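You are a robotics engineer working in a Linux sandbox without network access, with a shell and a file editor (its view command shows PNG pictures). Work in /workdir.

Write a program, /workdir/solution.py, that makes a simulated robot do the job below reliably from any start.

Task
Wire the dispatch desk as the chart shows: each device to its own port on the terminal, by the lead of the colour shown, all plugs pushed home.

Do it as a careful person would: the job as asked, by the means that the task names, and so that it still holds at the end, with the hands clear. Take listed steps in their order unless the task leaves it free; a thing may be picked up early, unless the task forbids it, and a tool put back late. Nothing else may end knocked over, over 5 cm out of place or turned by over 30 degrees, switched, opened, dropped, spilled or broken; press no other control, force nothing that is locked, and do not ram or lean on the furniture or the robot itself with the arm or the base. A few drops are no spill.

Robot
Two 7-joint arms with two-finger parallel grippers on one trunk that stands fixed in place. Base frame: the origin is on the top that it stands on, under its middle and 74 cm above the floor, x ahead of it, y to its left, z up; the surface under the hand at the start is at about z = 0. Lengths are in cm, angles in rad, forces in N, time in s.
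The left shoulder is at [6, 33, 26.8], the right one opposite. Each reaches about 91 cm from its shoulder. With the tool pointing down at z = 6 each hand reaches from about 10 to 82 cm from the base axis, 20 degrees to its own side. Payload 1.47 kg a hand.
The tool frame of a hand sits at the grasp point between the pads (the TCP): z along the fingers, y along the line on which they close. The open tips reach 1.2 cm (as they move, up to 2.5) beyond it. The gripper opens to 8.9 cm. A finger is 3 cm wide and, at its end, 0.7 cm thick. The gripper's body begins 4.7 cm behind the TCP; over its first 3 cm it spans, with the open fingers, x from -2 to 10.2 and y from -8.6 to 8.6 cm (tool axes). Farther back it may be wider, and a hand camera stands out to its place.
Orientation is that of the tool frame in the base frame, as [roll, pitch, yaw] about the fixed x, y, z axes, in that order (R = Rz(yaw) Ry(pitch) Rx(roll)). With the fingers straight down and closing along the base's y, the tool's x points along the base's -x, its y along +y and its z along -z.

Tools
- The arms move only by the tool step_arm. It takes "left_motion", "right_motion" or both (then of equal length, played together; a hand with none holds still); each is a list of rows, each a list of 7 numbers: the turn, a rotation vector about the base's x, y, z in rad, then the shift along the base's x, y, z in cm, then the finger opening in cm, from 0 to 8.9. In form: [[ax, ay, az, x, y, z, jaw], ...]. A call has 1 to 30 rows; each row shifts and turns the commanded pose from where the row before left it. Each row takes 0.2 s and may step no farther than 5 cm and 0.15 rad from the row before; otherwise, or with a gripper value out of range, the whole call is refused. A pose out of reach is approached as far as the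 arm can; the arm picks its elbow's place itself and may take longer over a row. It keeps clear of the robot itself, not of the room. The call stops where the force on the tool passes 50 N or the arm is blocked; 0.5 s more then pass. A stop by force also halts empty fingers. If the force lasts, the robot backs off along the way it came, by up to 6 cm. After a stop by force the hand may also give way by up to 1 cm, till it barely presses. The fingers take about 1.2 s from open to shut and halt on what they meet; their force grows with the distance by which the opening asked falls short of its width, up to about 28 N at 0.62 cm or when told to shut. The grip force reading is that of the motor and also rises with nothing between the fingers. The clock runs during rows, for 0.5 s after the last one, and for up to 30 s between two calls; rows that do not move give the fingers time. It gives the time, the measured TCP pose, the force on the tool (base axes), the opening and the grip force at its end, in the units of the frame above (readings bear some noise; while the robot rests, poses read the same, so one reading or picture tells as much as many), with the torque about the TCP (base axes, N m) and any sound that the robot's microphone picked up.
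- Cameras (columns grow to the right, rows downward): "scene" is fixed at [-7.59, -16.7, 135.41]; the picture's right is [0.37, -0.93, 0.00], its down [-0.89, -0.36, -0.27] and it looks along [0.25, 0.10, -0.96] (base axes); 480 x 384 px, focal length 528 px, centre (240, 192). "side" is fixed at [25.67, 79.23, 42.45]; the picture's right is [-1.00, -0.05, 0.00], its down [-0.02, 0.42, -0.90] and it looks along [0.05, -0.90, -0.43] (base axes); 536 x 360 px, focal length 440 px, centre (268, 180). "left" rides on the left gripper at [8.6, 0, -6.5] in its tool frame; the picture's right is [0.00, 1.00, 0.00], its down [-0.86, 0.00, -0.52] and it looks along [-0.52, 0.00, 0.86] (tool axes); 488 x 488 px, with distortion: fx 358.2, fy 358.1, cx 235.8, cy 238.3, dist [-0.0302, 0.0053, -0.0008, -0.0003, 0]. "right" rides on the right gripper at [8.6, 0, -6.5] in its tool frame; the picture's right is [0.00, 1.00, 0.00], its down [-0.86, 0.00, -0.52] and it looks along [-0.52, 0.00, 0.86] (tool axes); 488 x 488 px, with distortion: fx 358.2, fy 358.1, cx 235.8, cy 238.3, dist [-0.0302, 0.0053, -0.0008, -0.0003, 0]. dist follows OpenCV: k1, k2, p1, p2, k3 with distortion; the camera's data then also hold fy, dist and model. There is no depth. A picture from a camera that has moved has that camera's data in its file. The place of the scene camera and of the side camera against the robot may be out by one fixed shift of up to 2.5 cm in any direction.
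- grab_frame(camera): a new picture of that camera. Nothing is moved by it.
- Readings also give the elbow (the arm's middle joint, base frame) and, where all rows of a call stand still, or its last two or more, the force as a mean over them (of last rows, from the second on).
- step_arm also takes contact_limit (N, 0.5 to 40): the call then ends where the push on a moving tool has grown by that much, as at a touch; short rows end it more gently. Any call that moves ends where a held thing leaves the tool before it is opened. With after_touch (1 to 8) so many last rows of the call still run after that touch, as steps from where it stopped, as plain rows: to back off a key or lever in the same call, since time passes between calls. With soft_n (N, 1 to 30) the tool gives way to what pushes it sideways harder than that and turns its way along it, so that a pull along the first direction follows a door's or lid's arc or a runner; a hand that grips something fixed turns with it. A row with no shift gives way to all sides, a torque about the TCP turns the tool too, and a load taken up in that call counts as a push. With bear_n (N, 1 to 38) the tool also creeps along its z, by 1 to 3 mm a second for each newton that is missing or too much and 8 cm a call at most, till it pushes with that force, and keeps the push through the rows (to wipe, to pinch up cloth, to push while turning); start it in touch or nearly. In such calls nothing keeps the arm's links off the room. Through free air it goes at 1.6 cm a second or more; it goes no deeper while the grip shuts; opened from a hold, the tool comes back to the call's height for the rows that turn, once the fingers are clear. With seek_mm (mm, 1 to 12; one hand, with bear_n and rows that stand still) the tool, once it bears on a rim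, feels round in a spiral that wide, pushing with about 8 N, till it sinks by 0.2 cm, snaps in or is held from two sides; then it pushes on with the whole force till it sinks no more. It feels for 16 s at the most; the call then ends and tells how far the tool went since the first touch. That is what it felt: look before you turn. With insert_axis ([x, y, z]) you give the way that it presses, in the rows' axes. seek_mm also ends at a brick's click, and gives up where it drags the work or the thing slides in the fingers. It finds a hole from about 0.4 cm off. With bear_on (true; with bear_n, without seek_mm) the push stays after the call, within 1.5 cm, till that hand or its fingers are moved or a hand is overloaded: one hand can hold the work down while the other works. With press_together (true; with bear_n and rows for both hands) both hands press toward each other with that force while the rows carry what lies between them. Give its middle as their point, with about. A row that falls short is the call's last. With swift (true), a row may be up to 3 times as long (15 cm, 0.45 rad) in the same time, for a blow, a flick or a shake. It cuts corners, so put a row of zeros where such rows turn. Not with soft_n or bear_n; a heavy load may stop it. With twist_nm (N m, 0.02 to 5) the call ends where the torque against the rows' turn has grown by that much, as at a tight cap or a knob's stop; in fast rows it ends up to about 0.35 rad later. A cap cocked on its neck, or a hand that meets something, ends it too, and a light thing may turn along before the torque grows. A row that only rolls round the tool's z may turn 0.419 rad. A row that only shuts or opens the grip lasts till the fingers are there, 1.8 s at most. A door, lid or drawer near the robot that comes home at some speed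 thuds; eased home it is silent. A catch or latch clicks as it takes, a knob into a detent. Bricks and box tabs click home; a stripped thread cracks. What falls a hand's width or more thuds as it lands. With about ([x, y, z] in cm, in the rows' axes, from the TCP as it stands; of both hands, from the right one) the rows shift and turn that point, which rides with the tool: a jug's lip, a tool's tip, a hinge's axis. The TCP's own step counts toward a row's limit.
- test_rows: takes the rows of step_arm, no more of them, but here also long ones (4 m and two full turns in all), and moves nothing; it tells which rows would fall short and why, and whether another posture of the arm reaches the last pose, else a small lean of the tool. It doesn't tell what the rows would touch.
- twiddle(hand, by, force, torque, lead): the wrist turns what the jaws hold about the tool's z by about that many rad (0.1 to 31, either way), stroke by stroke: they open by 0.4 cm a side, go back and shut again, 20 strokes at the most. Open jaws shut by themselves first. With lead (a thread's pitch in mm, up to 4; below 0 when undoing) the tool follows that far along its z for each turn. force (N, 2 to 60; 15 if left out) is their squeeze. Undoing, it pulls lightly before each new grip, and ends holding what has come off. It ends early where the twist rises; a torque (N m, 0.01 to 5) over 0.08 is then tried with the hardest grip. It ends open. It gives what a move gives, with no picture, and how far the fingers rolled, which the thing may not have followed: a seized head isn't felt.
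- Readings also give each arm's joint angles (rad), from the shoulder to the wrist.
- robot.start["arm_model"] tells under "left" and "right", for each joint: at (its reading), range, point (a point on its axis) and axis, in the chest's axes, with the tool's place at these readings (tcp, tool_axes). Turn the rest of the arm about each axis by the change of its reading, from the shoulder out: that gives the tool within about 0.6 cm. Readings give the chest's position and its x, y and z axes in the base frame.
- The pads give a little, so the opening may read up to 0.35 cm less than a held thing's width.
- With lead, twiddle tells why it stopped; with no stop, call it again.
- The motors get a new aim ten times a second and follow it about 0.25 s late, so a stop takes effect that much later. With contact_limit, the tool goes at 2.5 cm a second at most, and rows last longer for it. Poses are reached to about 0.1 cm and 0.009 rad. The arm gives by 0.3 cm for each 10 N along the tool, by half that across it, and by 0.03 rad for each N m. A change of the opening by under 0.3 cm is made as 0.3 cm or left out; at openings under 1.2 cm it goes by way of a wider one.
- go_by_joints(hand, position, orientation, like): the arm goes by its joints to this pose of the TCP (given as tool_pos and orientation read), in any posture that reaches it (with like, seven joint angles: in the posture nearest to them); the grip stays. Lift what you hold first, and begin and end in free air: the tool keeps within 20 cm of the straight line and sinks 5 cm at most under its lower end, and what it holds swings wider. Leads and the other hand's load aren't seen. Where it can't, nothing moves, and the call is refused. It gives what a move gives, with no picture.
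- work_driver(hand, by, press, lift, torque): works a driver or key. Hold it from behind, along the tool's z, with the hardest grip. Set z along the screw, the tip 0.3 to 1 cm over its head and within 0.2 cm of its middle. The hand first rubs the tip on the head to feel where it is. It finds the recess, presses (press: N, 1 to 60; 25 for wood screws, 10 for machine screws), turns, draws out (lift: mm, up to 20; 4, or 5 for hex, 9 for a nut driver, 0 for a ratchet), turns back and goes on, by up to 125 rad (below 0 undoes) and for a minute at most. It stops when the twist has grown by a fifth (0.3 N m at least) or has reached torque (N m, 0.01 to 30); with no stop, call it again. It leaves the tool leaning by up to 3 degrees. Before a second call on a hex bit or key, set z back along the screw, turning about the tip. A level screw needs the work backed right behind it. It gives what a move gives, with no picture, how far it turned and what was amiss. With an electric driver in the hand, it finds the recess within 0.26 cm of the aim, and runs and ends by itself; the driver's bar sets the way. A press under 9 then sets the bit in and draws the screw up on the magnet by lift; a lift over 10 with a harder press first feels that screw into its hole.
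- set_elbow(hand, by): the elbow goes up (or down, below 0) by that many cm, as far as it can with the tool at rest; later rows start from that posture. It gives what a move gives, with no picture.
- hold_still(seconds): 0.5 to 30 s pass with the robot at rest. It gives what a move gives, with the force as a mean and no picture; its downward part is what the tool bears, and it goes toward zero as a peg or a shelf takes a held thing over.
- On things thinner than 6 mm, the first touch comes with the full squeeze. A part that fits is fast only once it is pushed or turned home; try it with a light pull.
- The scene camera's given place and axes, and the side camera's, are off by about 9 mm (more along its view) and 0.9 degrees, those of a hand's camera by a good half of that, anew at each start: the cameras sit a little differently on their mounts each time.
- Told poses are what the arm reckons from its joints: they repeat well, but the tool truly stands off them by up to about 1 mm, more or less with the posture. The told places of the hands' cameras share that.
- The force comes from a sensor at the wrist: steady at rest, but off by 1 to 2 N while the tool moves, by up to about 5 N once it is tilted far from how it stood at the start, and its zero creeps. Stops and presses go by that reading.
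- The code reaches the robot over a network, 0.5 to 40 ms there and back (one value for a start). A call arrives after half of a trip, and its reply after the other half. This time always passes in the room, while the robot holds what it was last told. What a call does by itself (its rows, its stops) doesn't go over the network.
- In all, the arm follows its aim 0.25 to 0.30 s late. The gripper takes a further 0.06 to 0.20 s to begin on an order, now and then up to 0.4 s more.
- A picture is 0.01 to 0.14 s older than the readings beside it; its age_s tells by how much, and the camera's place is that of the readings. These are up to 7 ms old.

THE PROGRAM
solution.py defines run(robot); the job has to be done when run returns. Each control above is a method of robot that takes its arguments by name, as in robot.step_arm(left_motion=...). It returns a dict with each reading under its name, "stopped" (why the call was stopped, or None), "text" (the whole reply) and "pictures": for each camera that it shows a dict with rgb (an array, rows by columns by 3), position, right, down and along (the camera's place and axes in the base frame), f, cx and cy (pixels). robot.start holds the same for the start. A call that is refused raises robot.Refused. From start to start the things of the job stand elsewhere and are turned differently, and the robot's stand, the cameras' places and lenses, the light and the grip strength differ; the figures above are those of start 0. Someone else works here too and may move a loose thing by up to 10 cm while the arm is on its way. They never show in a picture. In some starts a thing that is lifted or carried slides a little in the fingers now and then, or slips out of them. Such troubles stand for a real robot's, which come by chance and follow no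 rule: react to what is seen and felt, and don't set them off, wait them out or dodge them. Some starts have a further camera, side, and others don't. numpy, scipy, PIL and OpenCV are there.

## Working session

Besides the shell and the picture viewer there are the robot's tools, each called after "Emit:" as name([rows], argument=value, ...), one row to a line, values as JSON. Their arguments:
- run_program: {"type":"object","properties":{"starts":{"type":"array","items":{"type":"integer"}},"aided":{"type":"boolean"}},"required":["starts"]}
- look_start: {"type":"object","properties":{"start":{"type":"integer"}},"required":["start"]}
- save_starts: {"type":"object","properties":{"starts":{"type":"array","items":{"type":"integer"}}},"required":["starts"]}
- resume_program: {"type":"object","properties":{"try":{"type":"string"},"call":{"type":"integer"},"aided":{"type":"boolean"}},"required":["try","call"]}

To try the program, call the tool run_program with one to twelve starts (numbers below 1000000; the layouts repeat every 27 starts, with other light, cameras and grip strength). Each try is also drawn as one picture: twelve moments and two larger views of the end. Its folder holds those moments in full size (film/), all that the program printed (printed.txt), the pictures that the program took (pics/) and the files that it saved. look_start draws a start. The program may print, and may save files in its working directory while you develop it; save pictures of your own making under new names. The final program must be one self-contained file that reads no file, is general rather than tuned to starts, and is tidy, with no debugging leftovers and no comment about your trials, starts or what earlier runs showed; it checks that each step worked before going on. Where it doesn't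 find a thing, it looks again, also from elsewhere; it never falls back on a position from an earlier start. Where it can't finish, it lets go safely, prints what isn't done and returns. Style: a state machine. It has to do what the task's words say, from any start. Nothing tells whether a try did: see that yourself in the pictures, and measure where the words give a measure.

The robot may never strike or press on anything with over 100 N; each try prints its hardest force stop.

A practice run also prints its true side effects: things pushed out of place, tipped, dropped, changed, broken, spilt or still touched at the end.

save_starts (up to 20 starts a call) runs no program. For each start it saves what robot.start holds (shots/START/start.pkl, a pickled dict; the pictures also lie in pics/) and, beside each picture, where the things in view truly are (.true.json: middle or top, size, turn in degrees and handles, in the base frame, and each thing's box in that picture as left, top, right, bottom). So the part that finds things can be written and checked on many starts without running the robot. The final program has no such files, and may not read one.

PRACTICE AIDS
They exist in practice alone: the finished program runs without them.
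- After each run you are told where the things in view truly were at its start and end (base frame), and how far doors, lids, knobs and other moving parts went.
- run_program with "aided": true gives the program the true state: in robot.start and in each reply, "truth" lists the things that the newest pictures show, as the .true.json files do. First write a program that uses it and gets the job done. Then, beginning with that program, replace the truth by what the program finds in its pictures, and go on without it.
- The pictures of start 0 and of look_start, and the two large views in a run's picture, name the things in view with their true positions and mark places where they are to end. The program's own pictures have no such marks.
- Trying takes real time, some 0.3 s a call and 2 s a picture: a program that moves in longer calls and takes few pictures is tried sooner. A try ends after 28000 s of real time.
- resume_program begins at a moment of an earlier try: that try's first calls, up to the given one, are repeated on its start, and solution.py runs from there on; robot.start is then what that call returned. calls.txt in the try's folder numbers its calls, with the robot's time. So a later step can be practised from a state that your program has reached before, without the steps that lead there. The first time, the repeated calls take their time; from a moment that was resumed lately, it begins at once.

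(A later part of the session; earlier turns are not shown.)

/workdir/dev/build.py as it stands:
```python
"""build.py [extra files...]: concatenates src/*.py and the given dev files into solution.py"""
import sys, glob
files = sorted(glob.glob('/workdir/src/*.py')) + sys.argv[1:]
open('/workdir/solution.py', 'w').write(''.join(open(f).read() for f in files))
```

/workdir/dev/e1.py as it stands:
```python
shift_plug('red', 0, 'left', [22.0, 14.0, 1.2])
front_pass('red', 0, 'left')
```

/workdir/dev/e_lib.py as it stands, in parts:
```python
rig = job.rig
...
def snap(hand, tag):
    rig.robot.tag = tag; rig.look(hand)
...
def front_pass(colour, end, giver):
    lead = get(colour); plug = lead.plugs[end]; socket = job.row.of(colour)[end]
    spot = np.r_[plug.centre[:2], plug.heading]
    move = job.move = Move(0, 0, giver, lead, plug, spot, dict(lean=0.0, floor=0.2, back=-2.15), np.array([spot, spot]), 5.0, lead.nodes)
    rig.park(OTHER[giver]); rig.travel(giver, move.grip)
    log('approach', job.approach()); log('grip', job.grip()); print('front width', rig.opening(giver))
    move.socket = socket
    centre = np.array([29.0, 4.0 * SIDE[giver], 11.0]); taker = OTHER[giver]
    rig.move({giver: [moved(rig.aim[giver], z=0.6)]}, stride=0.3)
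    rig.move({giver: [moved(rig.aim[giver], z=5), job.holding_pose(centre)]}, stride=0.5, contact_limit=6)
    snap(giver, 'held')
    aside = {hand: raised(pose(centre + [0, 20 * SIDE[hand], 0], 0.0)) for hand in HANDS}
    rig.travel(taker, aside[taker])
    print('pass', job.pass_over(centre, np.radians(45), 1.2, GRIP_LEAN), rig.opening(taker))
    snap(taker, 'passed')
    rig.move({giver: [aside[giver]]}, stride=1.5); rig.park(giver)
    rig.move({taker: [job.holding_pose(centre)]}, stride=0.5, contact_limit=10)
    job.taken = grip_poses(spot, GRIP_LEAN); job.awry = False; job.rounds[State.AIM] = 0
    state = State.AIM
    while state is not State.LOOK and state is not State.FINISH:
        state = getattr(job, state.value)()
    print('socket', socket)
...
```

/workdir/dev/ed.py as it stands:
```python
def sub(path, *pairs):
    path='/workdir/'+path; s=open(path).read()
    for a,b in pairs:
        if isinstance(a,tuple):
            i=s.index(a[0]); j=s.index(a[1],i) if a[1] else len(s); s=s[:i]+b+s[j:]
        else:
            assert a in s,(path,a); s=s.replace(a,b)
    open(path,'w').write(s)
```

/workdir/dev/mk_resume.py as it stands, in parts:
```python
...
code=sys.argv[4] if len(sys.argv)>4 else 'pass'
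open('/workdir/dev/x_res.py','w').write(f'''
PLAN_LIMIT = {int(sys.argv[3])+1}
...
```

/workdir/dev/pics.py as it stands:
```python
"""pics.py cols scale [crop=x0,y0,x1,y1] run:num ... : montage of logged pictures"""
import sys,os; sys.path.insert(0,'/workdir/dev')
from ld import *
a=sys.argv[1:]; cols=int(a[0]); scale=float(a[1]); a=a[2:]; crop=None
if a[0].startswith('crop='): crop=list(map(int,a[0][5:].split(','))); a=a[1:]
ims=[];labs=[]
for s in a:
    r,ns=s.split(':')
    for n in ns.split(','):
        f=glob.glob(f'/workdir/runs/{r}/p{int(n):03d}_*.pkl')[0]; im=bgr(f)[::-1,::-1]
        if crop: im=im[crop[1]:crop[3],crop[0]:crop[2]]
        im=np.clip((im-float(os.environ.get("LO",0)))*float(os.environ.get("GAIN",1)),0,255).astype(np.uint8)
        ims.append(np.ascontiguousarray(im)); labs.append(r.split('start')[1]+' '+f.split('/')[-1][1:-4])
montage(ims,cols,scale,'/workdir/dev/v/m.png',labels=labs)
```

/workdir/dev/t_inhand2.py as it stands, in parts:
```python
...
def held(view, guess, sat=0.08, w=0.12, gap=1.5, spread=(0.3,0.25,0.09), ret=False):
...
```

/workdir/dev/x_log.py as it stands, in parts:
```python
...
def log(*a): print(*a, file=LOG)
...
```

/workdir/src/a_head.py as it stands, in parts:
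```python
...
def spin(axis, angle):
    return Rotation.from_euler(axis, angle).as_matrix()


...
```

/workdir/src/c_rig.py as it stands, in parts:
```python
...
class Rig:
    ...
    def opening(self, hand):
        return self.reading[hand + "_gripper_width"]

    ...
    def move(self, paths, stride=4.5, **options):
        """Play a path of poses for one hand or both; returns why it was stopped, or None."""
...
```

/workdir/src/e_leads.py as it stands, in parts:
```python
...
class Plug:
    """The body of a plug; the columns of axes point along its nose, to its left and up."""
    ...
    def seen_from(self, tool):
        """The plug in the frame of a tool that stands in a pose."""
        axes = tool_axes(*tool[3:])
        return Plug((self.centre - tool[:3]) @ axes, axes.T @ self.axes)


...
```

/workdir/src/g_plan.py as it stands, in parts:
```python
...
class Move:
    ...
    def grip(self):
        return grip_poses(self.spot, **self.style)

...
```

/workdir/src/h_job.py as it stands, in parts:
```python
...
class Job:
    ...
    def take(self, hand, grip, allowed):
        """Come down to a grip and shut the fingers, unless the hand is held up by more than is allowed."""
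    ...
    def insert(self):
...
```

```bash
cd /workdir; python3 - <<'EOF'
import sys; sys.path.insert(0,'/workdir/dev')
from ed import sub
sub('dev/e_lib.py',("log('grip', job.grip()); print('front width', rig.opening(giver))","job.take(giver, move.grip, 0.6); print('front width', rig.opening(giver)); job.held = Plug(job.held.centre, spin('z', job.held.heading)).seen_from(job.taken)"),
("    snap(giver, 'held')\n","    snap(giver, 'held'); print('carried width', rig.opening(giver)); assert rig.opening(giver) > 1.4\n"))
EOF
python3 dev/mk_resume.py 029_start51 8 0 "$(cat dev/e_lib.py dev/e1.py)"
```

```text
resume at call 238
```

Emit:
resume_program(try="029_start51", call=238)

```text
start 51: the program ran to its end; ended at 577 s after 97 calls; force stops 0; side effects: none; picture: runs/036_start51/film.png
truly, at the start (base frame, cm): blue lead middle [32.5, 0.1, 0.3]; blue plug middle [30.4, 23.5, 0.8], turned 5.0 degrees; blue plug middle [34.7, -23.2, 0.8], turned -175.0 degrees; green lead middle [16.3, -14.5, 0.3]; green plug middle [16.6, 3.4, 0.8], turned -1.0 degrees; green plug middle [16.1, -32.5, 0.8], turned 179.0 degrees; red lead middle [21.7, 13.7, 0.8]; red plug middle [23.0, 31.7, 0.8], turned -3.0 degrees; red plug middle [21.1, -4.1, 0.8], turned 177.0 degrees; white lead middle [30.4, -20.4, 0.3]; white plug middle [27.1, -1.2, 0.8], turned 10.0 degrees; white plug middle [33.6, -39.6, 0.8], turned -170.0 degrees; yellow lead middle [24.6, 22.3, 0.3]; yellow plug middle [27.3, 41.7, 0.8], turned -8.0 degrees; yellow plug middle [21.8, 2.8, 0.8], turned 172.0 degrees; wiring chart middle [63.3, -3.0, 13.3], turned -94.0 degrees
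truly, at the end (base frame, cm): blue lead middle [24.4, 17.2, 1.0]; blue plug middle [24.8, 39.1, 0.8], turned -20.0 degrees; blue plug middle [37.3, 1.7, 3.5], turned -93.0 degrees; green lead middle [15.9, -14.5, 0.3]; green plug middle [16.6, 3.4, 0.8], turned -3.0 degrees; red lead middle [22.2, -6.6, 2.0]; red plug middle [37.4, -2.0, 3.5], turned 90.0 degrees; red plug middle [21.4, -16.8, 1.0], turned 149.0 degrees; white lead middle [28.9, -16.9, 1.6]; white plug middle [37.5, -5.6, 3.4], turned -90.0 degrees; white plug middle [37.4, -29.0, 3.4], turned -90.0 degrees; yellow lead middle [21.1, -18.7, 0.3]; yellow plug middle [26.9, -2.3, 0.8], turned -43.0 degrees; yellow plug middle [28.3, -35.3, 0.8], turned -125.0 degrees
grip red 0 28 width 2.01
front width 2.18
carried width 2.18
pass True 1.73
socket Socket(place=array([39.01, -1.97,  3.29]), kind='slot', colour='red', filled=True, snapped=True, presses=0, misses=0, sense=1)
Not done: no plug is home in the sockets for blue at y = 32, green at y = 17, green at y = 5, yellow at y = -9, red at y = -19, yellow at y = -39
!look>look !plan>finish clock 577 real 501
```

```bash
cd /workdir; ls runs/036_start51/*.pkl | grep -v look | xargs -n1 basename | tr '\n' ' '; grep -A1 -E "pic p.*approach" runs/029_start51/log.txt | grep -B1 "fit yellow" | grep pic; python3 dev/pics.py 4 1.0 036_start51:13,14,15,16; sed -n '/front_pass\|p013/,$p' runs/036_start51/log.txt | sed -E "s/\{'hand'.*\]\} //" | cut -c1-200 | head -48
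```

```text
mounts.pkl p006_left_approach.pkl p013_left_approach.pkl p014_left_held.pkl p015_right_passed.pkl p016_right_aim.pkl    pic p047_right_approach
   pic p069_right_approach
   pic p077_right_approach
   pic p013_left_approach
   fit red q0.40 [21.35 14.57  0.81] d [0.17 0.09 0.01] [-0.64 -0.25 -2.69]
   fit red q0.66 [21.39 14.32  1.04] d [-0.03 -0.06  0.02] [-4.79 -5.61  0.54]
   fit red q0.91 [21.45 14.37  1.11] d [ 0.04 -0.11 -0.  ] [8.2  5.62 0.76]
approach State.GRIP
   #43 [493.1] l [22.51, 16.32, 2.84] h61.3 l0.2 r0.2 F[-0.4, 0.6, 1.6] w2.65 q[0.8, -0.3, -0.0, 3.1, -0.0, 0.4, -1.3] {'contact_limit': 4} stopped in row 18 (left hand): the force on the tool changed
        ["stopped in row 18 (left hand): the force on the tool changed by as much as was asked; the commanded pose now lies on the row's line, as far along as the tool got"]
   #44 [493.9] l [22.52, 16.33, 2.94] h61.3 l0.1 r0.1 F[-0.1, 0.3, -0.4] w2.58 q[0.8, -0.3, -0.0, 3.1, -0.0, 0.4, -1.3]   (4s)
   #45 [495.3] l [22.52, 16.33, 2.94] h61.3 l0.1 r0.1 F[-0.2, 0.4, -0.5] w2.18 q[0.8, -0.3, -0.0, 3.1, -0.0, 0.4, -1.3]   (5s)
   #46 [496.2] l [22.52, 16.33, 2.94] h61.3 l0.1 r0.1 F[-0.2, 0.5, -0.4] w2.18 q[0.8, -0.3, -0.0, 3.1, -0.0, 0.4, -1.3]   (3s)
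   #47 [497.4] l [22.58, 16.24, 3.54] h61.3 l0.1 r0.1 F[-0.3, 0.4, -0.7] w2.18 q[0.8, -0.4, -0.0, 3.1, -0.0, 0.4, -1.3]   (8s)
   #48 [504.0] l [27.91, 8.68, 11.11] h22.5 l-0.2 r-0.1 F[-0.3, 0.4, -0.7] w2.18 q[1.0, -0.3, -0.2, 2.7, -0.1, 0.7, -1.9] {'contact_limit': 6}  (33s)
   #49 [506.9] l [31.14, 4.13, 12.74] h-0.2 l-0.2 r-0.3 F[-0.3, 0.2, -0.8] w2.18 q[1.0, -0.1, -0.2, 2.5, -0.0, 0.8, -2.3] {'contact_limit': 6}  (14s)
   pic p014_left_held
   #51 [508.9] go_by_jointsr [29.01, -15.93, 24.97] h-0.1 l-0.1 r-0.3 F[0.6, 0.4, 0.4] w8.87 q[0.7, -0.7, -0.1, 2.6, -0.0, 1.3, -2.5]  (6s)
   #52 [510.9] l [31.15, 5.4, 12.13] h-0.5 l0.2 r-45.4 F[-1.1, 0.3, -0.7] w2.18 q[1.7, -0.7, -1.2, 2.9, 0.4, 0.1, -3.1] {'contact_limit': 10}  (10s)
   #53 [514.1] r [26.23, -0.85, 15.76] h0.0 l12.0 r44.9 F[0.7, 0.7, 0.8] w3.16 q[1.8, -0.6, -0.8, 3.1, 0.5, -0.3, -2.7]   (10s)
   #54 [516.9] r [27.25, 2.66, 12.24] h0.0 l12.0 r44.9 F[0.5, 0.7, 0.6] w3.16 q[2.4, -0.5, -1.4, 3.0, 0.3, -0.5, -2.6] {'contact_limit': 4}  (8s)
   #55 [518.0] r [27.21, 2.75, 12.47] h0.6 l12.6 r45.2 F[-1.8, 0.1, 7.2] w1.73 q[2.4, -0.5, -1.4, 3.0, 0.3, -0.5, -2.6]   (6s)
   #56 [519.0] r [27.22, 2.74, 12.48] h0.7 l12.6 r45.2 F[-2.0, -0.4, 9.0] w1.73 q[2.4, -0.5, -1.4, 3.0, 0.3, -0.5, -2.6]   (4s)
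   #57 [520.6] l [31.2, 5.41, 11.98] h-0.9 l0.6 r-44.9 F[-1.5, 0.2, -0.6] w3.2 q[1.7, -0.7, -1.2, 2.9, 0.4, 0.1, -3.1]   (7s)
   #58 [521.4] l [31.19, 5.41, 11.97] h-0.9 l0.6 r-44.9 F[-1.3, 0.1, -0.6] w3.2 q[1.7, -0.7, -1.2, 2.9, 0.4, 0.1, -3.1]   (2s)
   #59 [523.1] l [31.11, 8.96, 15.68] h-0.9 l0.6 r-45.4 F[-1.2, 0.1, -0.6] w3.2 q[1.4, -0.8, -1.1, 3.0, 0.1, 0.3, -2.8]   (5s)
   pic p015_right_passed
   #61 [526.2] l [28.99, 24.07, 25.2] h0.4 l-0.2 r-0.5 F[-0.2, 0.2, -0.7] w3.2 q[0.9, -0.9, -0.4, 2.6, -0.3, 1.4, -2.5]   (8s)
   #62 [528.2] go_by_jointsl [21.94, 52.02, 38.02] h69.9 l-0.0 r-0.0 F[-0.2, 0.2, -0.7] w3.2 q[-0.3, -0.8, -0.3, 2.2, -0.2, 1.7, -2.5]  (6s)
   #63 [530.4] r [27.31, 4.01, 12.8] h0.0 l12.0 r0.0 F[0.4, 0.3, 0.0] w1.73 q[0.7, -0.1, 0.5, 2.4, -0.3, 0.7, -1.8] {'contact_limit': 10}  (11s)
== aim
   #64 [535.5] r [31.86, -1.95, 5.12] h0.1 l11.9 r0.1 F[0.6, 0.3, -0.1] w1.73 q[0.6, 0.1, 0.3, 2.6, -0.5, 0.4, -1.8] {'contact_limit': 6}  (29s)
   pic p016_right_aim
   fit red q0.88 [33.51 -1.9   2.74] d [-0.03 -0.   -0.5 ] [-0.06 -1.93 -0.25]
== insert
   #66 [537.6] r [34.81, -1.95, 5.69] h-0.1 l9.9 r-0.0 F[0.6, 0.1, -0.1] w1.73 q[0.5, 0.1, 0.3, 2.5, -0.4, 0.4, -1.9] {'contact_limit': 6}  (10s)
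   #67 [541.6] r [36.12, -1.91, 6.0] h0.1 l5.1 r-0.9 F[-0.9, 0.1, 0.2] w1.67 q[0.5, 0.2, 0.4, 2.4, -0.3, 0.5, -2.1] {'bear_n': 25, 'seek_mm': 5, 'insert_axis': [1, 0, 0]} stopped in row 5 (right hand)
        ['the right tool went since the first touch: [1.0, -0.03, 0.27]', 'heard: snap', 'stopped in row 5 (right hand): it sank and bears again, or is held from two sides; the commanded pose is now t
== release
   #68 [542.6] r [36.12, -1.91, 6.0] h0.1 l5.1 r-0.9 F[0.4, 0.3, 0.1] w2.41 q[0.5, 0.2, 0.4, 2.4, -0.3, 0.5, -2.1]   (3s)
   #69 [543.4] r [36.11, -1.91, 6.0] h0.1 l5.1 r-0.9 F[0.5, 0.3, 0.1] w2.41 q[0.5, 0.2, 0.4, 2.4, -0.3, 0.5, -2.1]   (1s)
   #70 [545.1] r [36.05, -1.94, 13.01] h0.1 l5.1 r-0.9 F[0.5, 0.2, 0.1] w2.41 q[0.4, -0.0, 0.4, 2.4, -0.1, 0.7, -2.2]   (3s)
== look
   #71 [546.3] r [36.12, -1.96, 25.04] h0.1 l5.2 r-0.8 F[0.4, 0.2, 0.3] w2.41 q[0.4, -0.2, 0.4, 2.2, -0.0, 1.1, -2.3]   (2s)
   #72 [547.8] go_by_jointsr [25.0, -16.45, 27.06] h-0.2 l-19.8 r-0.0 F[0.2, 0.4, 0.8] w2.41 q[0.9, -0.6, -0.3, 2.4, 0.1, 1.6, -2.5]  (3s)
   #73 [550.0] go_by_jointsl [24.96, 9.51, 26.95] h-0.2 l-20.0 r-0.1 F[0.7, 1.2, 0.6] w3.2 q[0.9, -0.4, -0.2, 2.3, 0.2, 1.5, -2.4]  (4s)
   #74 [552.0] l [24.99, 9.54, 27.0] h-0.0 l-20.0 r-0.2 F[0.7, 1.2, 0.2] w8.87 q[0.9, -0.4, -0.2, 2.3, 0.2, 1.5, -2.4]   (3s)
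   #74 [552.0] r [25.0, -16.43, 26.98] h-0.1 l-20.1 r0.1 F[0.4, 0.3, 0.9] w8.87 q[0.9, -0.6, -0.3, 2.4, 0.1, 1.6, -2.5]   (3s)
   pic p017_left_look
   pic p018_right_look
   #77 [553.6] l [24.98, 26.58, 26.96] h0.0 l-20.0 r-0.3 F[0.7, 1.0, 0.5] w8.87 q[0.7, -0.7, -0.4, 2.5, -0.1, 1.7, -2.7]   (3s)
```

View /workdir/dev/v/m.png

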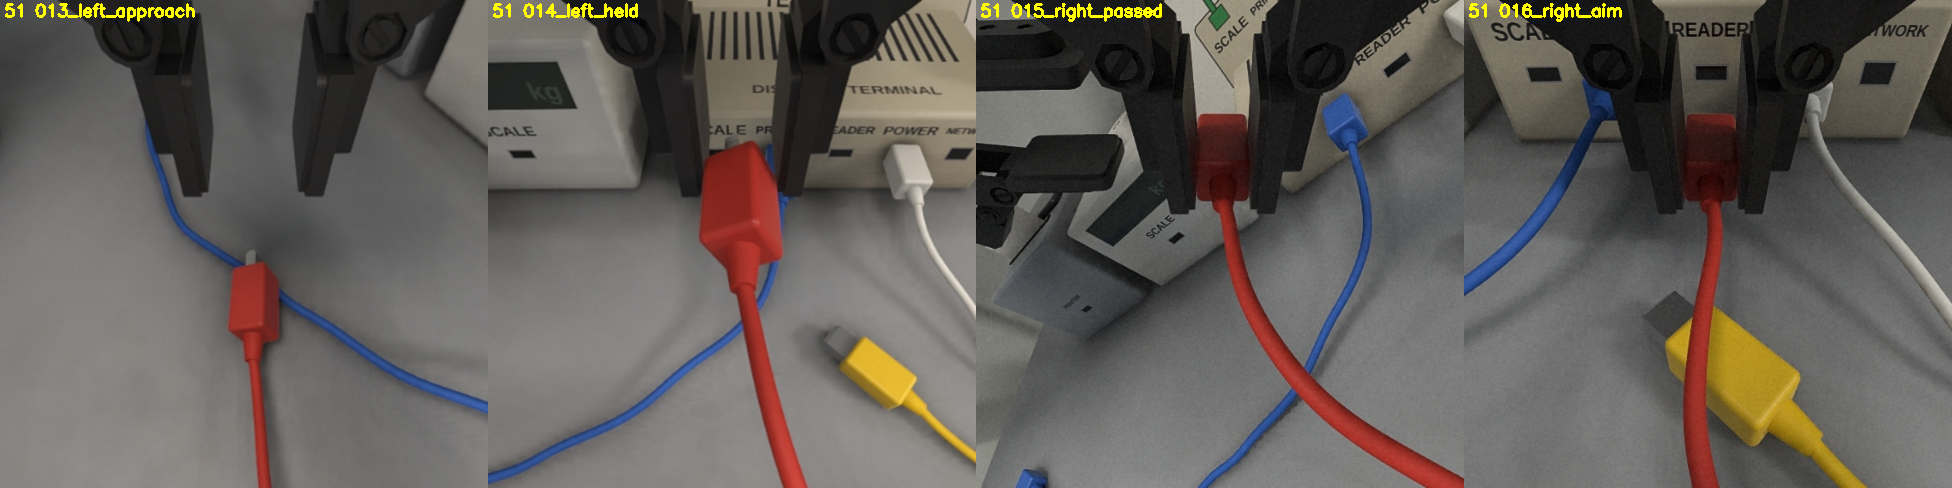

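```bash
cd /workdir; cat > /tmp/w.py <<'EOF'
import re,glob
from collections import Counter
for f in sorted(glob.glob('/workdir/runs/0[12][0-9]_*/log.txt')):
    if f.split('/')[-2][:3] not in ('014','021','022','025','029'): continue
    t=open(f).read(); out=[]
    for m in re.finditer(r'MOVE (\d+) (\w+)(.*?)(?=MOVE |\Z)',t,re.S):
        k,tag,body=m.groups()
        if tag[1]!='I': continue
        g=re.search(r'== grip\n(.*?)==',body,re.S)
        if not g: continue
        w=re.findall(r' w([\d.]+) ',g.group(1))
        if not w: continue
        w=float(w[-1]); a=re.search(r'== aim\n(.*?)==',body,re.S); wa=re.findall(r' w([\d.]+) ',a.group(1))[-1] if a else ''
        if (1.2<w<1.645 or 1.77<w<2.35) and tag[0]!='w': out.append(f"{k}:{tag}:{w}>{wa}{'S' if 'snap' in body else ''}")
    if out: print(f.split('/')[-2],' '.join(out))
EOF
python3 /tmp/w.py
```

```text
014_start17 7:gIL:1.6>1.6 8:gIL:1.6>1.6 9:gIR:1.6>1.6 10:gIL:1.6>1.6
014_start30 13:rIL:1.58>1.58
021_start23 26:yIR:1.61>1.61 29:yIL:1.61>1.61
022_start31 17:bIL:1.63>
022_start47 10:gIL:1.81>1.77S
029_start51 5:yIR:1.8> 10:rIL:1.6>1.6 16:rIR:1.6>1.6 18:rIL:1.6>1.6 20:rIR:1.6>1.6 24:rIL:1.6>1.6 27:rIL:1.6>1.6 29:rIL:1.6>1.6 31:rIR:1.6>1.6 33:rIR:1.6>1.6 35:rIL:1.6>1.6 37:rIR:1.6>1.6 38:rIL:1.6>1.6 41:rIR:1.6>1.6 43:rIL:1.6>1.6
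```

```bash
cd /workdir; wc -l src/*.py; cat src/h_job.py
```

```text
   81 src/a_head.py
  143 src/b_view.py
  159 src/c_rig.py
  123 src/d_sockets.py
  411 src/e_leads.py
  111 src/f_model.py
  336 src/g_plan.py
  438 src/h_job.py
 1802 total


# ------------------------------------------------------------------------------ state machine

HOVER = 7.0              # height above a grip from which it is checked by eye
PLAN_LIMIT = 70
HARD_PUSH = 38.0
HARDEST_PUSH = 48.0
ARM_SAG = 0.3            # how far the tool sinks for each cm that the arm is made to push against a stop
PRESS_GRIPS = ((1.2, 0.05), (1.2, 0.7), (3.6, 0.05))    # behind and above the middle of the plug's body
EDGE_WIDTH = 1.635       # a gripped plug that reads less lies on its narrow side
PASS_BACK = 1.4          # a grip this far back leaves the front of the plug's body to the other hand
PASS_GRIPS = ((-2.15, 0.0), (PASS_BACK, GRIP_LEAN))    # back and lean: of the helping hand, of the first hand
PASS_ROLLS = np.radians((45, 90))                      # each hand's, toward its own side
PASS_JAW = 3.2


class State(Enum):
    SURVEY = "survey"        # find the sockets
    CHART = "chart"          # read which colour goes where
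    LOOK = "look"            # find the leads
    PLAN = "plan"            # choose the next grip and carry, and go above it
    APPROACH = "approach"    # check the grip from close by
    GRIP = "grip"
    CARRY = "carry"
    PUT_DOWN = "put_down"
    AIM = "aim"              # see how the plug sits in the fingers and line it up
    TURN = "turn"            # roll over a plug that was taken the wrong way up for its socket
    INSERT = "insert"
    RELEASE = "release"
    CHECK = "check"          # look at plugs that should be home
    PRESS = "press"          # take a new grip on a plug that is partly in and push it home
    FINISH = "finish"        # clear the hands and tell what is done


def survey_pose(x, y):
    """A pose for looking at the devices' fronts; far out to the side it turns to keep the wrist at ease."""
    return pose([x, y, 15.0], np.sign(y) * np.radians(0.85) * max(0.0, abs(y) - BASE["left"][1]), np.radians(15))


def look_pose(hand, x, y, lean):
    """A pose for looking down at the desk, turned so that the arm stays out of the picture."""
    bearing = np.arctan2(y - BASE[hand][1], x - BASE[hand][0])
    return pose([x, y, 27.0], SIDE[hand] * max(0.0, SIDE[hand] * bearing + np.radians(15)), np.radians(lean))


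class Job:
    def __init__(self, robot):
        self.rig = Rig(robot)
        self.rounds = dict.fromkeys(State, 0)
        self.fronts = []         # views of the devices' fronts
        self.row = None
        self.leads = []
        self.move = None
        self.taken = None        # the pose in which the fingers were shut
        self.held = None         # the gripped plug, in the tool's frame
        self.awry = False        # whether it has to be turned over
        self.setbacks = []
        self.doubtful = []       # filled sockets that wait for a check
        self.pressing = None

    def run(self):
        state = State.SURVEY
        while state:
            state = getattr(self, state.value)()

    def again(self, state, limit):
        """Count one more round of a state; False once the limit is used up."""
        self.rounds[state] += 1
        return self.rounds[state] < limit

    def setback(self, weight, at_grip=False):
        """Remember that the present move failed, so that others are preferred."""
        self.setbacks.append(Setback(self.move, weight, at_grip))

    def hands_in_turn(self):
        """The hands, first the one that stands nearer to the other's side."""
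        return sorted(HANDS, key=lambda hand: SIDE[hand] * self.rig.aim[hand][1])

    # -- finding things

    def survey(self):
        rig, attempt = self.rig, self.rounds[State.SURVEY]
        rig.jaw = dict.fromkeys(HANDS, 6.5)
        views = {hand: [] for hand in HANDS}
        for y in np.linspace(54, 6, 5) + (0, 5, -4)[attempt]:
            goals = {hand: survey_pose(33.0 - attempt, y - 30 + 30 * SIDE[hand]) for hand in HANDS}
            for hand in HANDS:
                if not views[hand]:
                    rig.travel(hand, goals[hand])
            rig.move({hand: [goal] for hand, goal in goals.items()})
            for hand in HANDS:
                views[hand].append(rig.look(hand))
        for hand in HANDS:
            mount, quality = calibrate_mount(views[hand])
            if quality > 0.5:
                rig.mount[hand] = mount
                self.fronts += views[hand]
        self.row = Row(locate_sockets(self.fronts)) if self.fronts else None
        if self.row and split_row(self.row.sockets):
            return State.CHART
        return State.SURVEY if self.again(State.SURVEY, 3) else State.FINISH

    def chart(self):
        rig, (ports, devices) = self.rig, split_row(self.row.sockets)
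        stands = ((0, 0, 30, 37), (4, 3, 30, 42), (2, -4, 33, 33), (7, 0, 27, 47))
        back, aside, height, lean = stands[self.rounds[State.CHART]]
        y = ports[len(ports) // 2].place[1] + aside
        hand = "left" if y > -5 else "right"
        rig.park(OTHER[hand])
        rig.go(hand, pose([self.row.face_x - back, y, height], 0.0, np.radians(lean)), JAW_WIDE)
        chart = read_chart(rig.look(hand), self.row.face_x)
        if chart and assign_colours(ports, devices, chart):
            return State.LOOK
        return State.CHART if self.again(State.CHART, len(stands)) else State.FINISH

    def look(self):
        rig, stands = self.rig, ((14, 0, -20), (16, 6, -27), (11, -6, -14))
        back, aside, lean = stands[self.rounds[State.LOOK]]
        views = []
        for out in (13, 30, 47):
            goals = {hand: look_pose(hand, self.row.face_x - back, self.row.middle + aside + SIDE[hand] * out, lean)
                     for hand in HANDS}
            for hand in [] if views else self.hands_in_turn():
                rig.travel(hand, goals[hand])
            rig.jaw = dict.fromkeys(HANDS, JAW_WIDE)
            rig.move({hand: [goal] for hand, goal in goals.items()})
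            views += [rig.look(hand) for hand in HANDS]
        desk = DeskMap(views, self.row)
        found = [desk.find_lead(colour, self.row.of(colour)) for colour in COLOURS]
        self.leads = [lead for lead in found if lead]
        missing = [colour for colour, lead in zip(COLOURS, found)
                   if not lead and not all(socket.filled for socket in self.row.of(colour))]
        if missing and self.again(State.LOOK, len(stands)):
            return State.LOOK
        self.rounds[State.LOOK] = 0
        return State.PLAN

    def plan(self):
        moves = Planner(self.row, self.leads, self.setbacks).moves()
        if not moves or not self.again(State.PLAN, PLAN_LIMIT):
            return State.FINISH
        rig, best = self.rig, moves[0]
        rig.park(OTHER[best.hand])
        arrived = rig.travel(best.hand, best.grip)
        for self.move in moves if arrived else []:
            if (self.move.cost < best.cost + 1 and self.move.hand == best.hand and np.allclose(self.move.grip, best.grip)
                    and rig.reaches(best.hand, [best.grip, *self.move.carry, self.move.ending])):
                return State.APPROACH
        self.move = best
        self.setback(1.0, at_grip=not arrived)
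        return State.PLAN

    # -- taking and carrying

    def approach(self):
        rig, move = self.rig, self.move
        rig.jaw[move.hand] = GRIP_JAW
        if rig.move({move.hand: [moved(move.grip, z=HOVER)] * 2}):
            self.setback(1.0, at_grip=True)
            return State.LOOK
        view = rig.look(move.hand)
        if move.plug:
            self.held = fit_lying_plug(view, move.lead.colour, move.plug)
            shift = np.r_[(self.held.centre - move.plug.centre)[:2], wrap(self.held.heading - move.plug.heading)]
            there = self.held.quality > 0.45 and np.linalg.norm(shift[:2]) < 1.0
        else:
            shift = cable_offset(view, move.lead.colour, move.spot)
            there = shift is not None
        if not there:
            self.setback(0.6, at_grip=True)
            return State.LOOK
        move.spot = move.spot + shift
        return State.GRIP

    def take(self, hand, grip, allowed):
        """Come down to a grip and shut the fingers, unless the hand is held up by more than is allowed."""
        rig = self.rig
        heights = [2.5, 0.6, 0.4, 0.2, 0.1, 0.0] + [-0.1, -0.2] * bool(grip[5])
        rig.move({hand: [moved(grip, z=height) for height in heights]}, stride=0.5, contact_limit=4)
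        short = rig.measured(hand)[2] - grip[2]
        if short > allowed:
            return False
        # The lower finger of a rolled hand rises as it shuts, so it is set on the desk with a light push.
        settle = -0.45 * abs(np.sin(grip[5])) if short < 0.25 and grip[5] else 0.12 * (short > 0.15)
        if settle:
            rig.move({hand: [moved(rig.aim[hand], z=settle)]})
        rig.set_jaw(hand, 0.0)
        rig.wait(hand, 2)
        self.taken = rig.measured(hand)
        return True

    def grip(self):
        move = self.move
        if not (self.take(move.hand, move.grip, 0.6 if move.plug else 0.2) and self.holding()):
            self.setback(0.8, at_grip=True)
            return State.RELEASE
        self.awry = bool(move.socket) and (self.on_edge() or move.socket.misses >= 2)
        if self.awry and move.style["back"] < PASS_BACK:
            move.style = {**move.style, "back": PASS_BACK}
            self.let_go(move.hand)
            return State.APPROACH
        if move.plug:
            self.held = self.held.seen_from(self.taken)
        return State.CARRY

    def holding(self):
        width = self.rig.opening(self.move.hand)
        return 1.45 < width < (2.25 if self.move.style.get("roll") else 1.85) if self.move.plug else 0.12 < width < 0.6

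    def on_edge(self):
        return self.move.socket.kind != "round" and self.rig.opening(self.move.hand) < EDGE_WIDTH

    def carry(self):
        rig, move, hand = self.rig, self.move, self.move.hand
        stopped = (rig.move({hand: [moved(rig.aim[hand], z=0.6)]}, stride=0.3)
                   or rig.move({hand: move.carry}, stride=0.5, contact_limit=6))
        if not self.holding():
            self.setback(0.2)
            return State.RELEASE
        if stopped:
            self.setback(1.0)
            pull = rig.force(hand)
            rig.move({hand: [moved(rig.aim[hand], *(1.5 * pull / max(np.linalg.norm(pull), 3.0)))]}, stride=0.5)
            return State.PUT_DOWN
        self.rounds[State.AIM] = self.rounds[State.TURN] = 0
        if move.socket:
            return State.AIM
        self.setback(0.2)
        return State.PUT_DOWN

    def put_down(self):
        rig, move, hand = self.rig, self.move, self.move.hand
        now = rig.aim[hand]
        if move.socket and now[0] > self.row.face_x - 10 and abs(now[3]) < 0.8:
            side = 1 if move.socket is self.row.of(move.lead.colour)[0] else -1
            rest = pose([self.row.face_x - 12, now[1] - 3 * side, self.taken[2] + LIFT], 0.8 * side, self.taken[4])
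            rig.move({hand: [moved(now, x=-2.0), rest]}, stride=0.5, contact_limit=6)
        low = pose([*rig.aim[hand][:2], self.taken[2] + 0.12], rig.aim[hand][3], *self.taken[4:])
        low = next((moved(low, x=-back) for back in range(9) if hand_room(moved(low, x=-back), self.row) > 0.4), low)
        rig.move({hand: [np.r_[low[:2], rig.aim[hand][2], low[3:]], low]}, stride=0.5, contact_limit=4)
        return State.RELEASE

    def release(self):
        rig, hand = self.rig, self.move.hand
        self.let_go(hand)
        if "pop" in rig.heard or all(socket.filled for socket in self.row.sockets):
            self.doubtful = [socket for socket in self.row.sockets if socket.filled]
        rig.heard = ""
        return State.CHECK if self.doubtful else State.LOOK

    def let_go(self, hand):
        """Open the fingers and rise; a cable that hangs on them is slipped off backward."""
        rig = self.rig
        rig.set_jaw(hand, GRIP_JAW - 0.2)
        rig.wait(hand, 1)
        clear = moved(rig.aim[hand], z=HOVER)
        rig.move({hand: [clear]}, stride=1.2)
        if rig.force(hand)[2] < -5:
            rig.move({hand: [moved(clear, z=-3.0)]}, stride=1.2)
            rig.set_jaw(hand, GRIP_JAW + 2)
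            rig.move({hand: [moved(clear, x=-4.0, z=-3.0), moved(clear, x=-4.0)]}, stride=0.5, contact_limit=8)

    # -- plugging in

    def holding_pose(self, centre, roll=0.0):
        """The tool pose that holds the plug level and pointing at the devices, with its middle at a point."""
        lean = np.arctan2(self.held.axes[2, 0], -self.held.axes[0, 0])
        return pose(centre - tool_axes(0.0, lean, roll) @ self.held.centre, 0.0, lean, roll)

    def plug_pose(self, gap):
        """The tool pose that holds the plug in line with its socket, its body gap from the device."""
        return self.holding_pose(self.move.socket.place - [BODY_HALF[0] + gap, 0, 0])

    def plug_gap(self):
        """How far the held plug's body stands from the device."""
        return self.plug_pose(0.0)[0] - self.rig.measured(self.move.hand)[0]

    def push_hard(self, hand):
        """Push the gripped plug straight on, slowly, until the arm meets firm resistance."""
        rig = self.rig
        if not rig.move({hand: [moved(rig.aim[hand], x=3.55)]}, stride=0.12, contact_limit=HARD_PUSH):
            rig.move({hand: [rig.measured(hand)]})

    def push_straight(self, hand, unloaded):
        """Push the gripped plug on step by step till it snaps, giving way to side loads, which would jam it."""
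        rig, heard = self.rig, len(self.rig.heard)
        for _ in range(24):
            load = rig.force(hand) - unloaded
            step = np.clip(0.012 * (HARDEST_PUSH + load[0]), 0.0, 0.15)
            goal = moved(rig.aim[hand], step, 0.012 * load[1], ARM_SAG * step + 0.024 * load[2])
            if rig.move({hand: [goal]}) or "snap" in rig.heard[heard:]:
                break
        rig.move({hand: [rig.measured(hand)]})

    def aim(self):
        rig, move, hand = self.rig, self.move, self.move.hand
        stopped = rig.move({hand: [self.plug_pose(AIM_GAP)] * 2}, stride=0.5, contact_limit=6)
        if not self.holding():
            return State.RELEASE
        view = rig.look(hand)
        centre = self.held.centre * [1, 0, 1]
        guess = Plug(view.from_tool(centre), view.tool_axes @ tool_axes(0.0, self.plug_pose(0.0)[4]).T)
        seen = fit_gripped_plug(view, move.lead.colour, guess)
        self.held = Plug((seen.centre - view.tool_place) @ view.tool_axes * [1, 0, 1], view.tool_axes.T @ seen.axes)
        if stopped or seen.quality < 0.35 or not np.radians(1) < self.plug_pose(0.0)[4] < np.radians(30):
            self.setback(0.3)
            return State.PUT_DOWN
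        if self.awry:
            return State.TURN
        if self.on_edge():
            move.socket.misses += 1
            self.setback(0.3)
            return State.PUT_DOWN
        return State.INSERT

    def pass_over(self, centre, roll, back, lean):
        """Let the free hand take the plug at a point, and draw back the hand that is left empty. False if it fails."""
        rig, move, taker = self.rig, self.move, OTHER[self.move.hand]
        goal = pinch_pose(centre, back, lean, -SIDE[taker] * roll)
        rig.jaw[taker] = PASS_JAW
        if (rig.move({move.hand: [self.holding_pose(centre, -goal[5])]}, stride=0.5, contact_limit=10)
                or rig.move({taker: [backed(goal, 5.0)]}, stride=1.5)):
            return False
        if not rig.move({taker: [goal] * 2}, stride=0.5, contact_limit=4):
            rig.set_jaw(taker, 0.0)
            rig.wait(taker, 2)
        if 1.45 < rig.opening(taker) < 1.85:
            move.hand, self.held = taker, Plug(centre, spin("x", goal[5])).seen_from(goal)
        empty = OTHER[move.hand]
        rig.set_jaw(empty, PASS_JAW)
        rig.wait(empty, 1)
        rig.move({empty: [backed(rig.aim[empty], 5.0)]}, stride=1.0)
        return move.hand == taker and self.holding()

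    def turn(self):
        """Pass the plug to the other hand and back, which gives it a quarter turn in the fingers.

        The hands meet once at a right angle and once head-on; the order sets the way of the turn.
        Put down on its right side instead, a plug is thrown back by the twist in its cable.
        """
        rig, move, socket = self.rig, self.move, self.move.socket
        centre = np.array([self.row.face_x - 10, np.clip(socket.place[1], -20, 20), 11.0])
        aside = {hand: raised(pose(centre + [0, 20 * SIDE[hand], 0], 0.0)) for hand in HANDS}
        turned = (not rig.move({move.hand: [self.holding_pose(centre)]}, stride=0.5, contact_limit=6)
                  and rig.travel(OTHER[move.hand], aside[OTHER[move.hand]])
                  and all(self.pass_over(centre, roll, *grip)
                          for roll, grip in zip(PASS_ROLLS[::socket.sense * SIDE[move.hand]], PASS_GRIPS)))
        empty = OTHER[move.hand]
        if rig.aim[empty][2] < TRAVEL_HEIGHT - 1:
            rig.move({empty: [aside[empty]]}, stride=1.5)
        rig.park(empty)
        rig.move({move.hand: [self.holding_pose(centre)]}, stride=0.5, contact_limit=10)
        if not turned:
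            self.setback(0.3)
            return State.PUT_DOWN
        socket.misses, self.awry = 0, self.again(State.TURN, 2) and self.on_edge()
        return State.AIM

    def insert(self):
        rig, socket, hand = self.rig, self.move.socket, self.move.hand
        nose, heard = NOSE_LENGTH[socket.kind], len(rig.heard)
        rig.move({hand: [self.plug_pose(AIM_GAP - 1.0), self.plug_pose(nose + 0.35)]}, stride=0.5, contact_limit=6)
        if self.plug_gap() < nose + 0.8:
            rig.wait(hand, 5, bear_n=25, seek_mm=5 + 2 * self.rounds[State.AIM], insert_axis=[1, 0, 0])
        entered = "it sank" in rig.heard[heard:] and self.holding() and self.plug_gap() < nose - 0.15
        if entered and "snap" not in rig.heard[heard:]:
            self.push_hard(hand)
        socket.snapped = "snap" in rig.heard[heard:]
        socket.filled = socket.snapped or (entered and self.plug_gap() < nose - 0.4)
        if socket.filled:
            socket.presses = 0
            if not socket.snapped:
                self.doubtful.append(socket)
            return State.RELEASE
        if not self.holding():
            self.setback(0.3)
            return State.RELEASE
        rig.move({hand: [moved(rig.aim[hand], x=-2.0)]}, stride=0.5)
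        if self.again(State.AIM, 3):
            return State.AIM
        socket.misses += socket.kind != "round"
        socket.sense *= -1 if self.rounds[State.TURN] else 1
        self.setback(0.3)
        return State.PUT_DOWN

    def check(self):
        rig, socket = self.rig, self.doubtful.pop(0)
        hand = "left" if socket.place[1] > 0 else "right"
        rig.park(OTHER[hand])
        for back, aside, lean in ((4.0, 0.0, 0), (6.0, -2.0 * SIDE[hand], 8)):
            goal = pose([self.row.face_x - back, socket.place[1] + aside, 16.0], 0.0, np.radians(lean))
            if abs(rig.aim[hand][2] - goal[2]) > 0.5 or rig.move({hand: [goal] * 2}):
                rig.go(hand, goal, 6.5)
            seen = fit_plug([rig.look(hand)], socket.colour, seated_plug(socket), (0.35, 0.1, 0.08, 0.02, 0.05, 0.05))
            if seen.quality > 0.6:
                break
        gap = seated_plug(socket).centre[0] - seen.centre[0]
        if seen.quality > 0.35 and (gap > 0.3 or not socket.snapped) and socket.presses < len(PRESS_GRIPS):
            self.pressing = hand, socket, max(gap, 0.0)
            return State.PRESS
        socket.filled = socket.snapped = seen.quality > 0.35 and (socket.snapped or gap < 0.2)
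        if self.doubtful:
            return State.CHECK
        return State.FINISH if all(socket.filled for socket in self.row.sockets) else State.LOOK

    def press(self):
        """With the grasp point on the plug's axis, a push doesn't tilt the plug in its socket."""
        rig, (hand, socket, gap) = self.rig, self.pressing
        back, above = PRESS_GRIPS[socket.presses]
        goal = pose(seated_plug(socket).centre + [-gap - back, 0.0, above], 0.0, np.radians(16))
        socket.presses += 1
        rig.jaw[hand] = GRIP_JAW - 0.2
        rig.move({hand: [moved(goal, z=HOVER)] * 2})
        heard, unloaded = len(rig.heard), rig.force(hand)
        if self.take(hand, goal, 0.3):
            self.push_straight(hand, unloaded)
        self.let_go(hand)
        socket.snapped |= "snap" in rig.heard[heard:]
        self.doubtful.insert(0, socket)
        return State.CHECK

    # -- ending

    def finish(self):
        for hand in self.hands_in_turn():
            self.rig.park(hand)
        if not self.row or not all(socket.colour for socket in self.row.sockets):
            print("Not done: the sockets or the chart could not be made out, so nothing is wired.")
        elif all(socket.snapped for socket in self.row.sockets):
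            print("All plugs are home.")
        else:
            print("Not done: no plug is home in the sockets for", ", ".join(
                f"{socket.colour} at y = {socket.place[1]:.0f}" for socket in self.row.sockets if not socket.snapped))


def run(robot):
    Job(robot).run()
```

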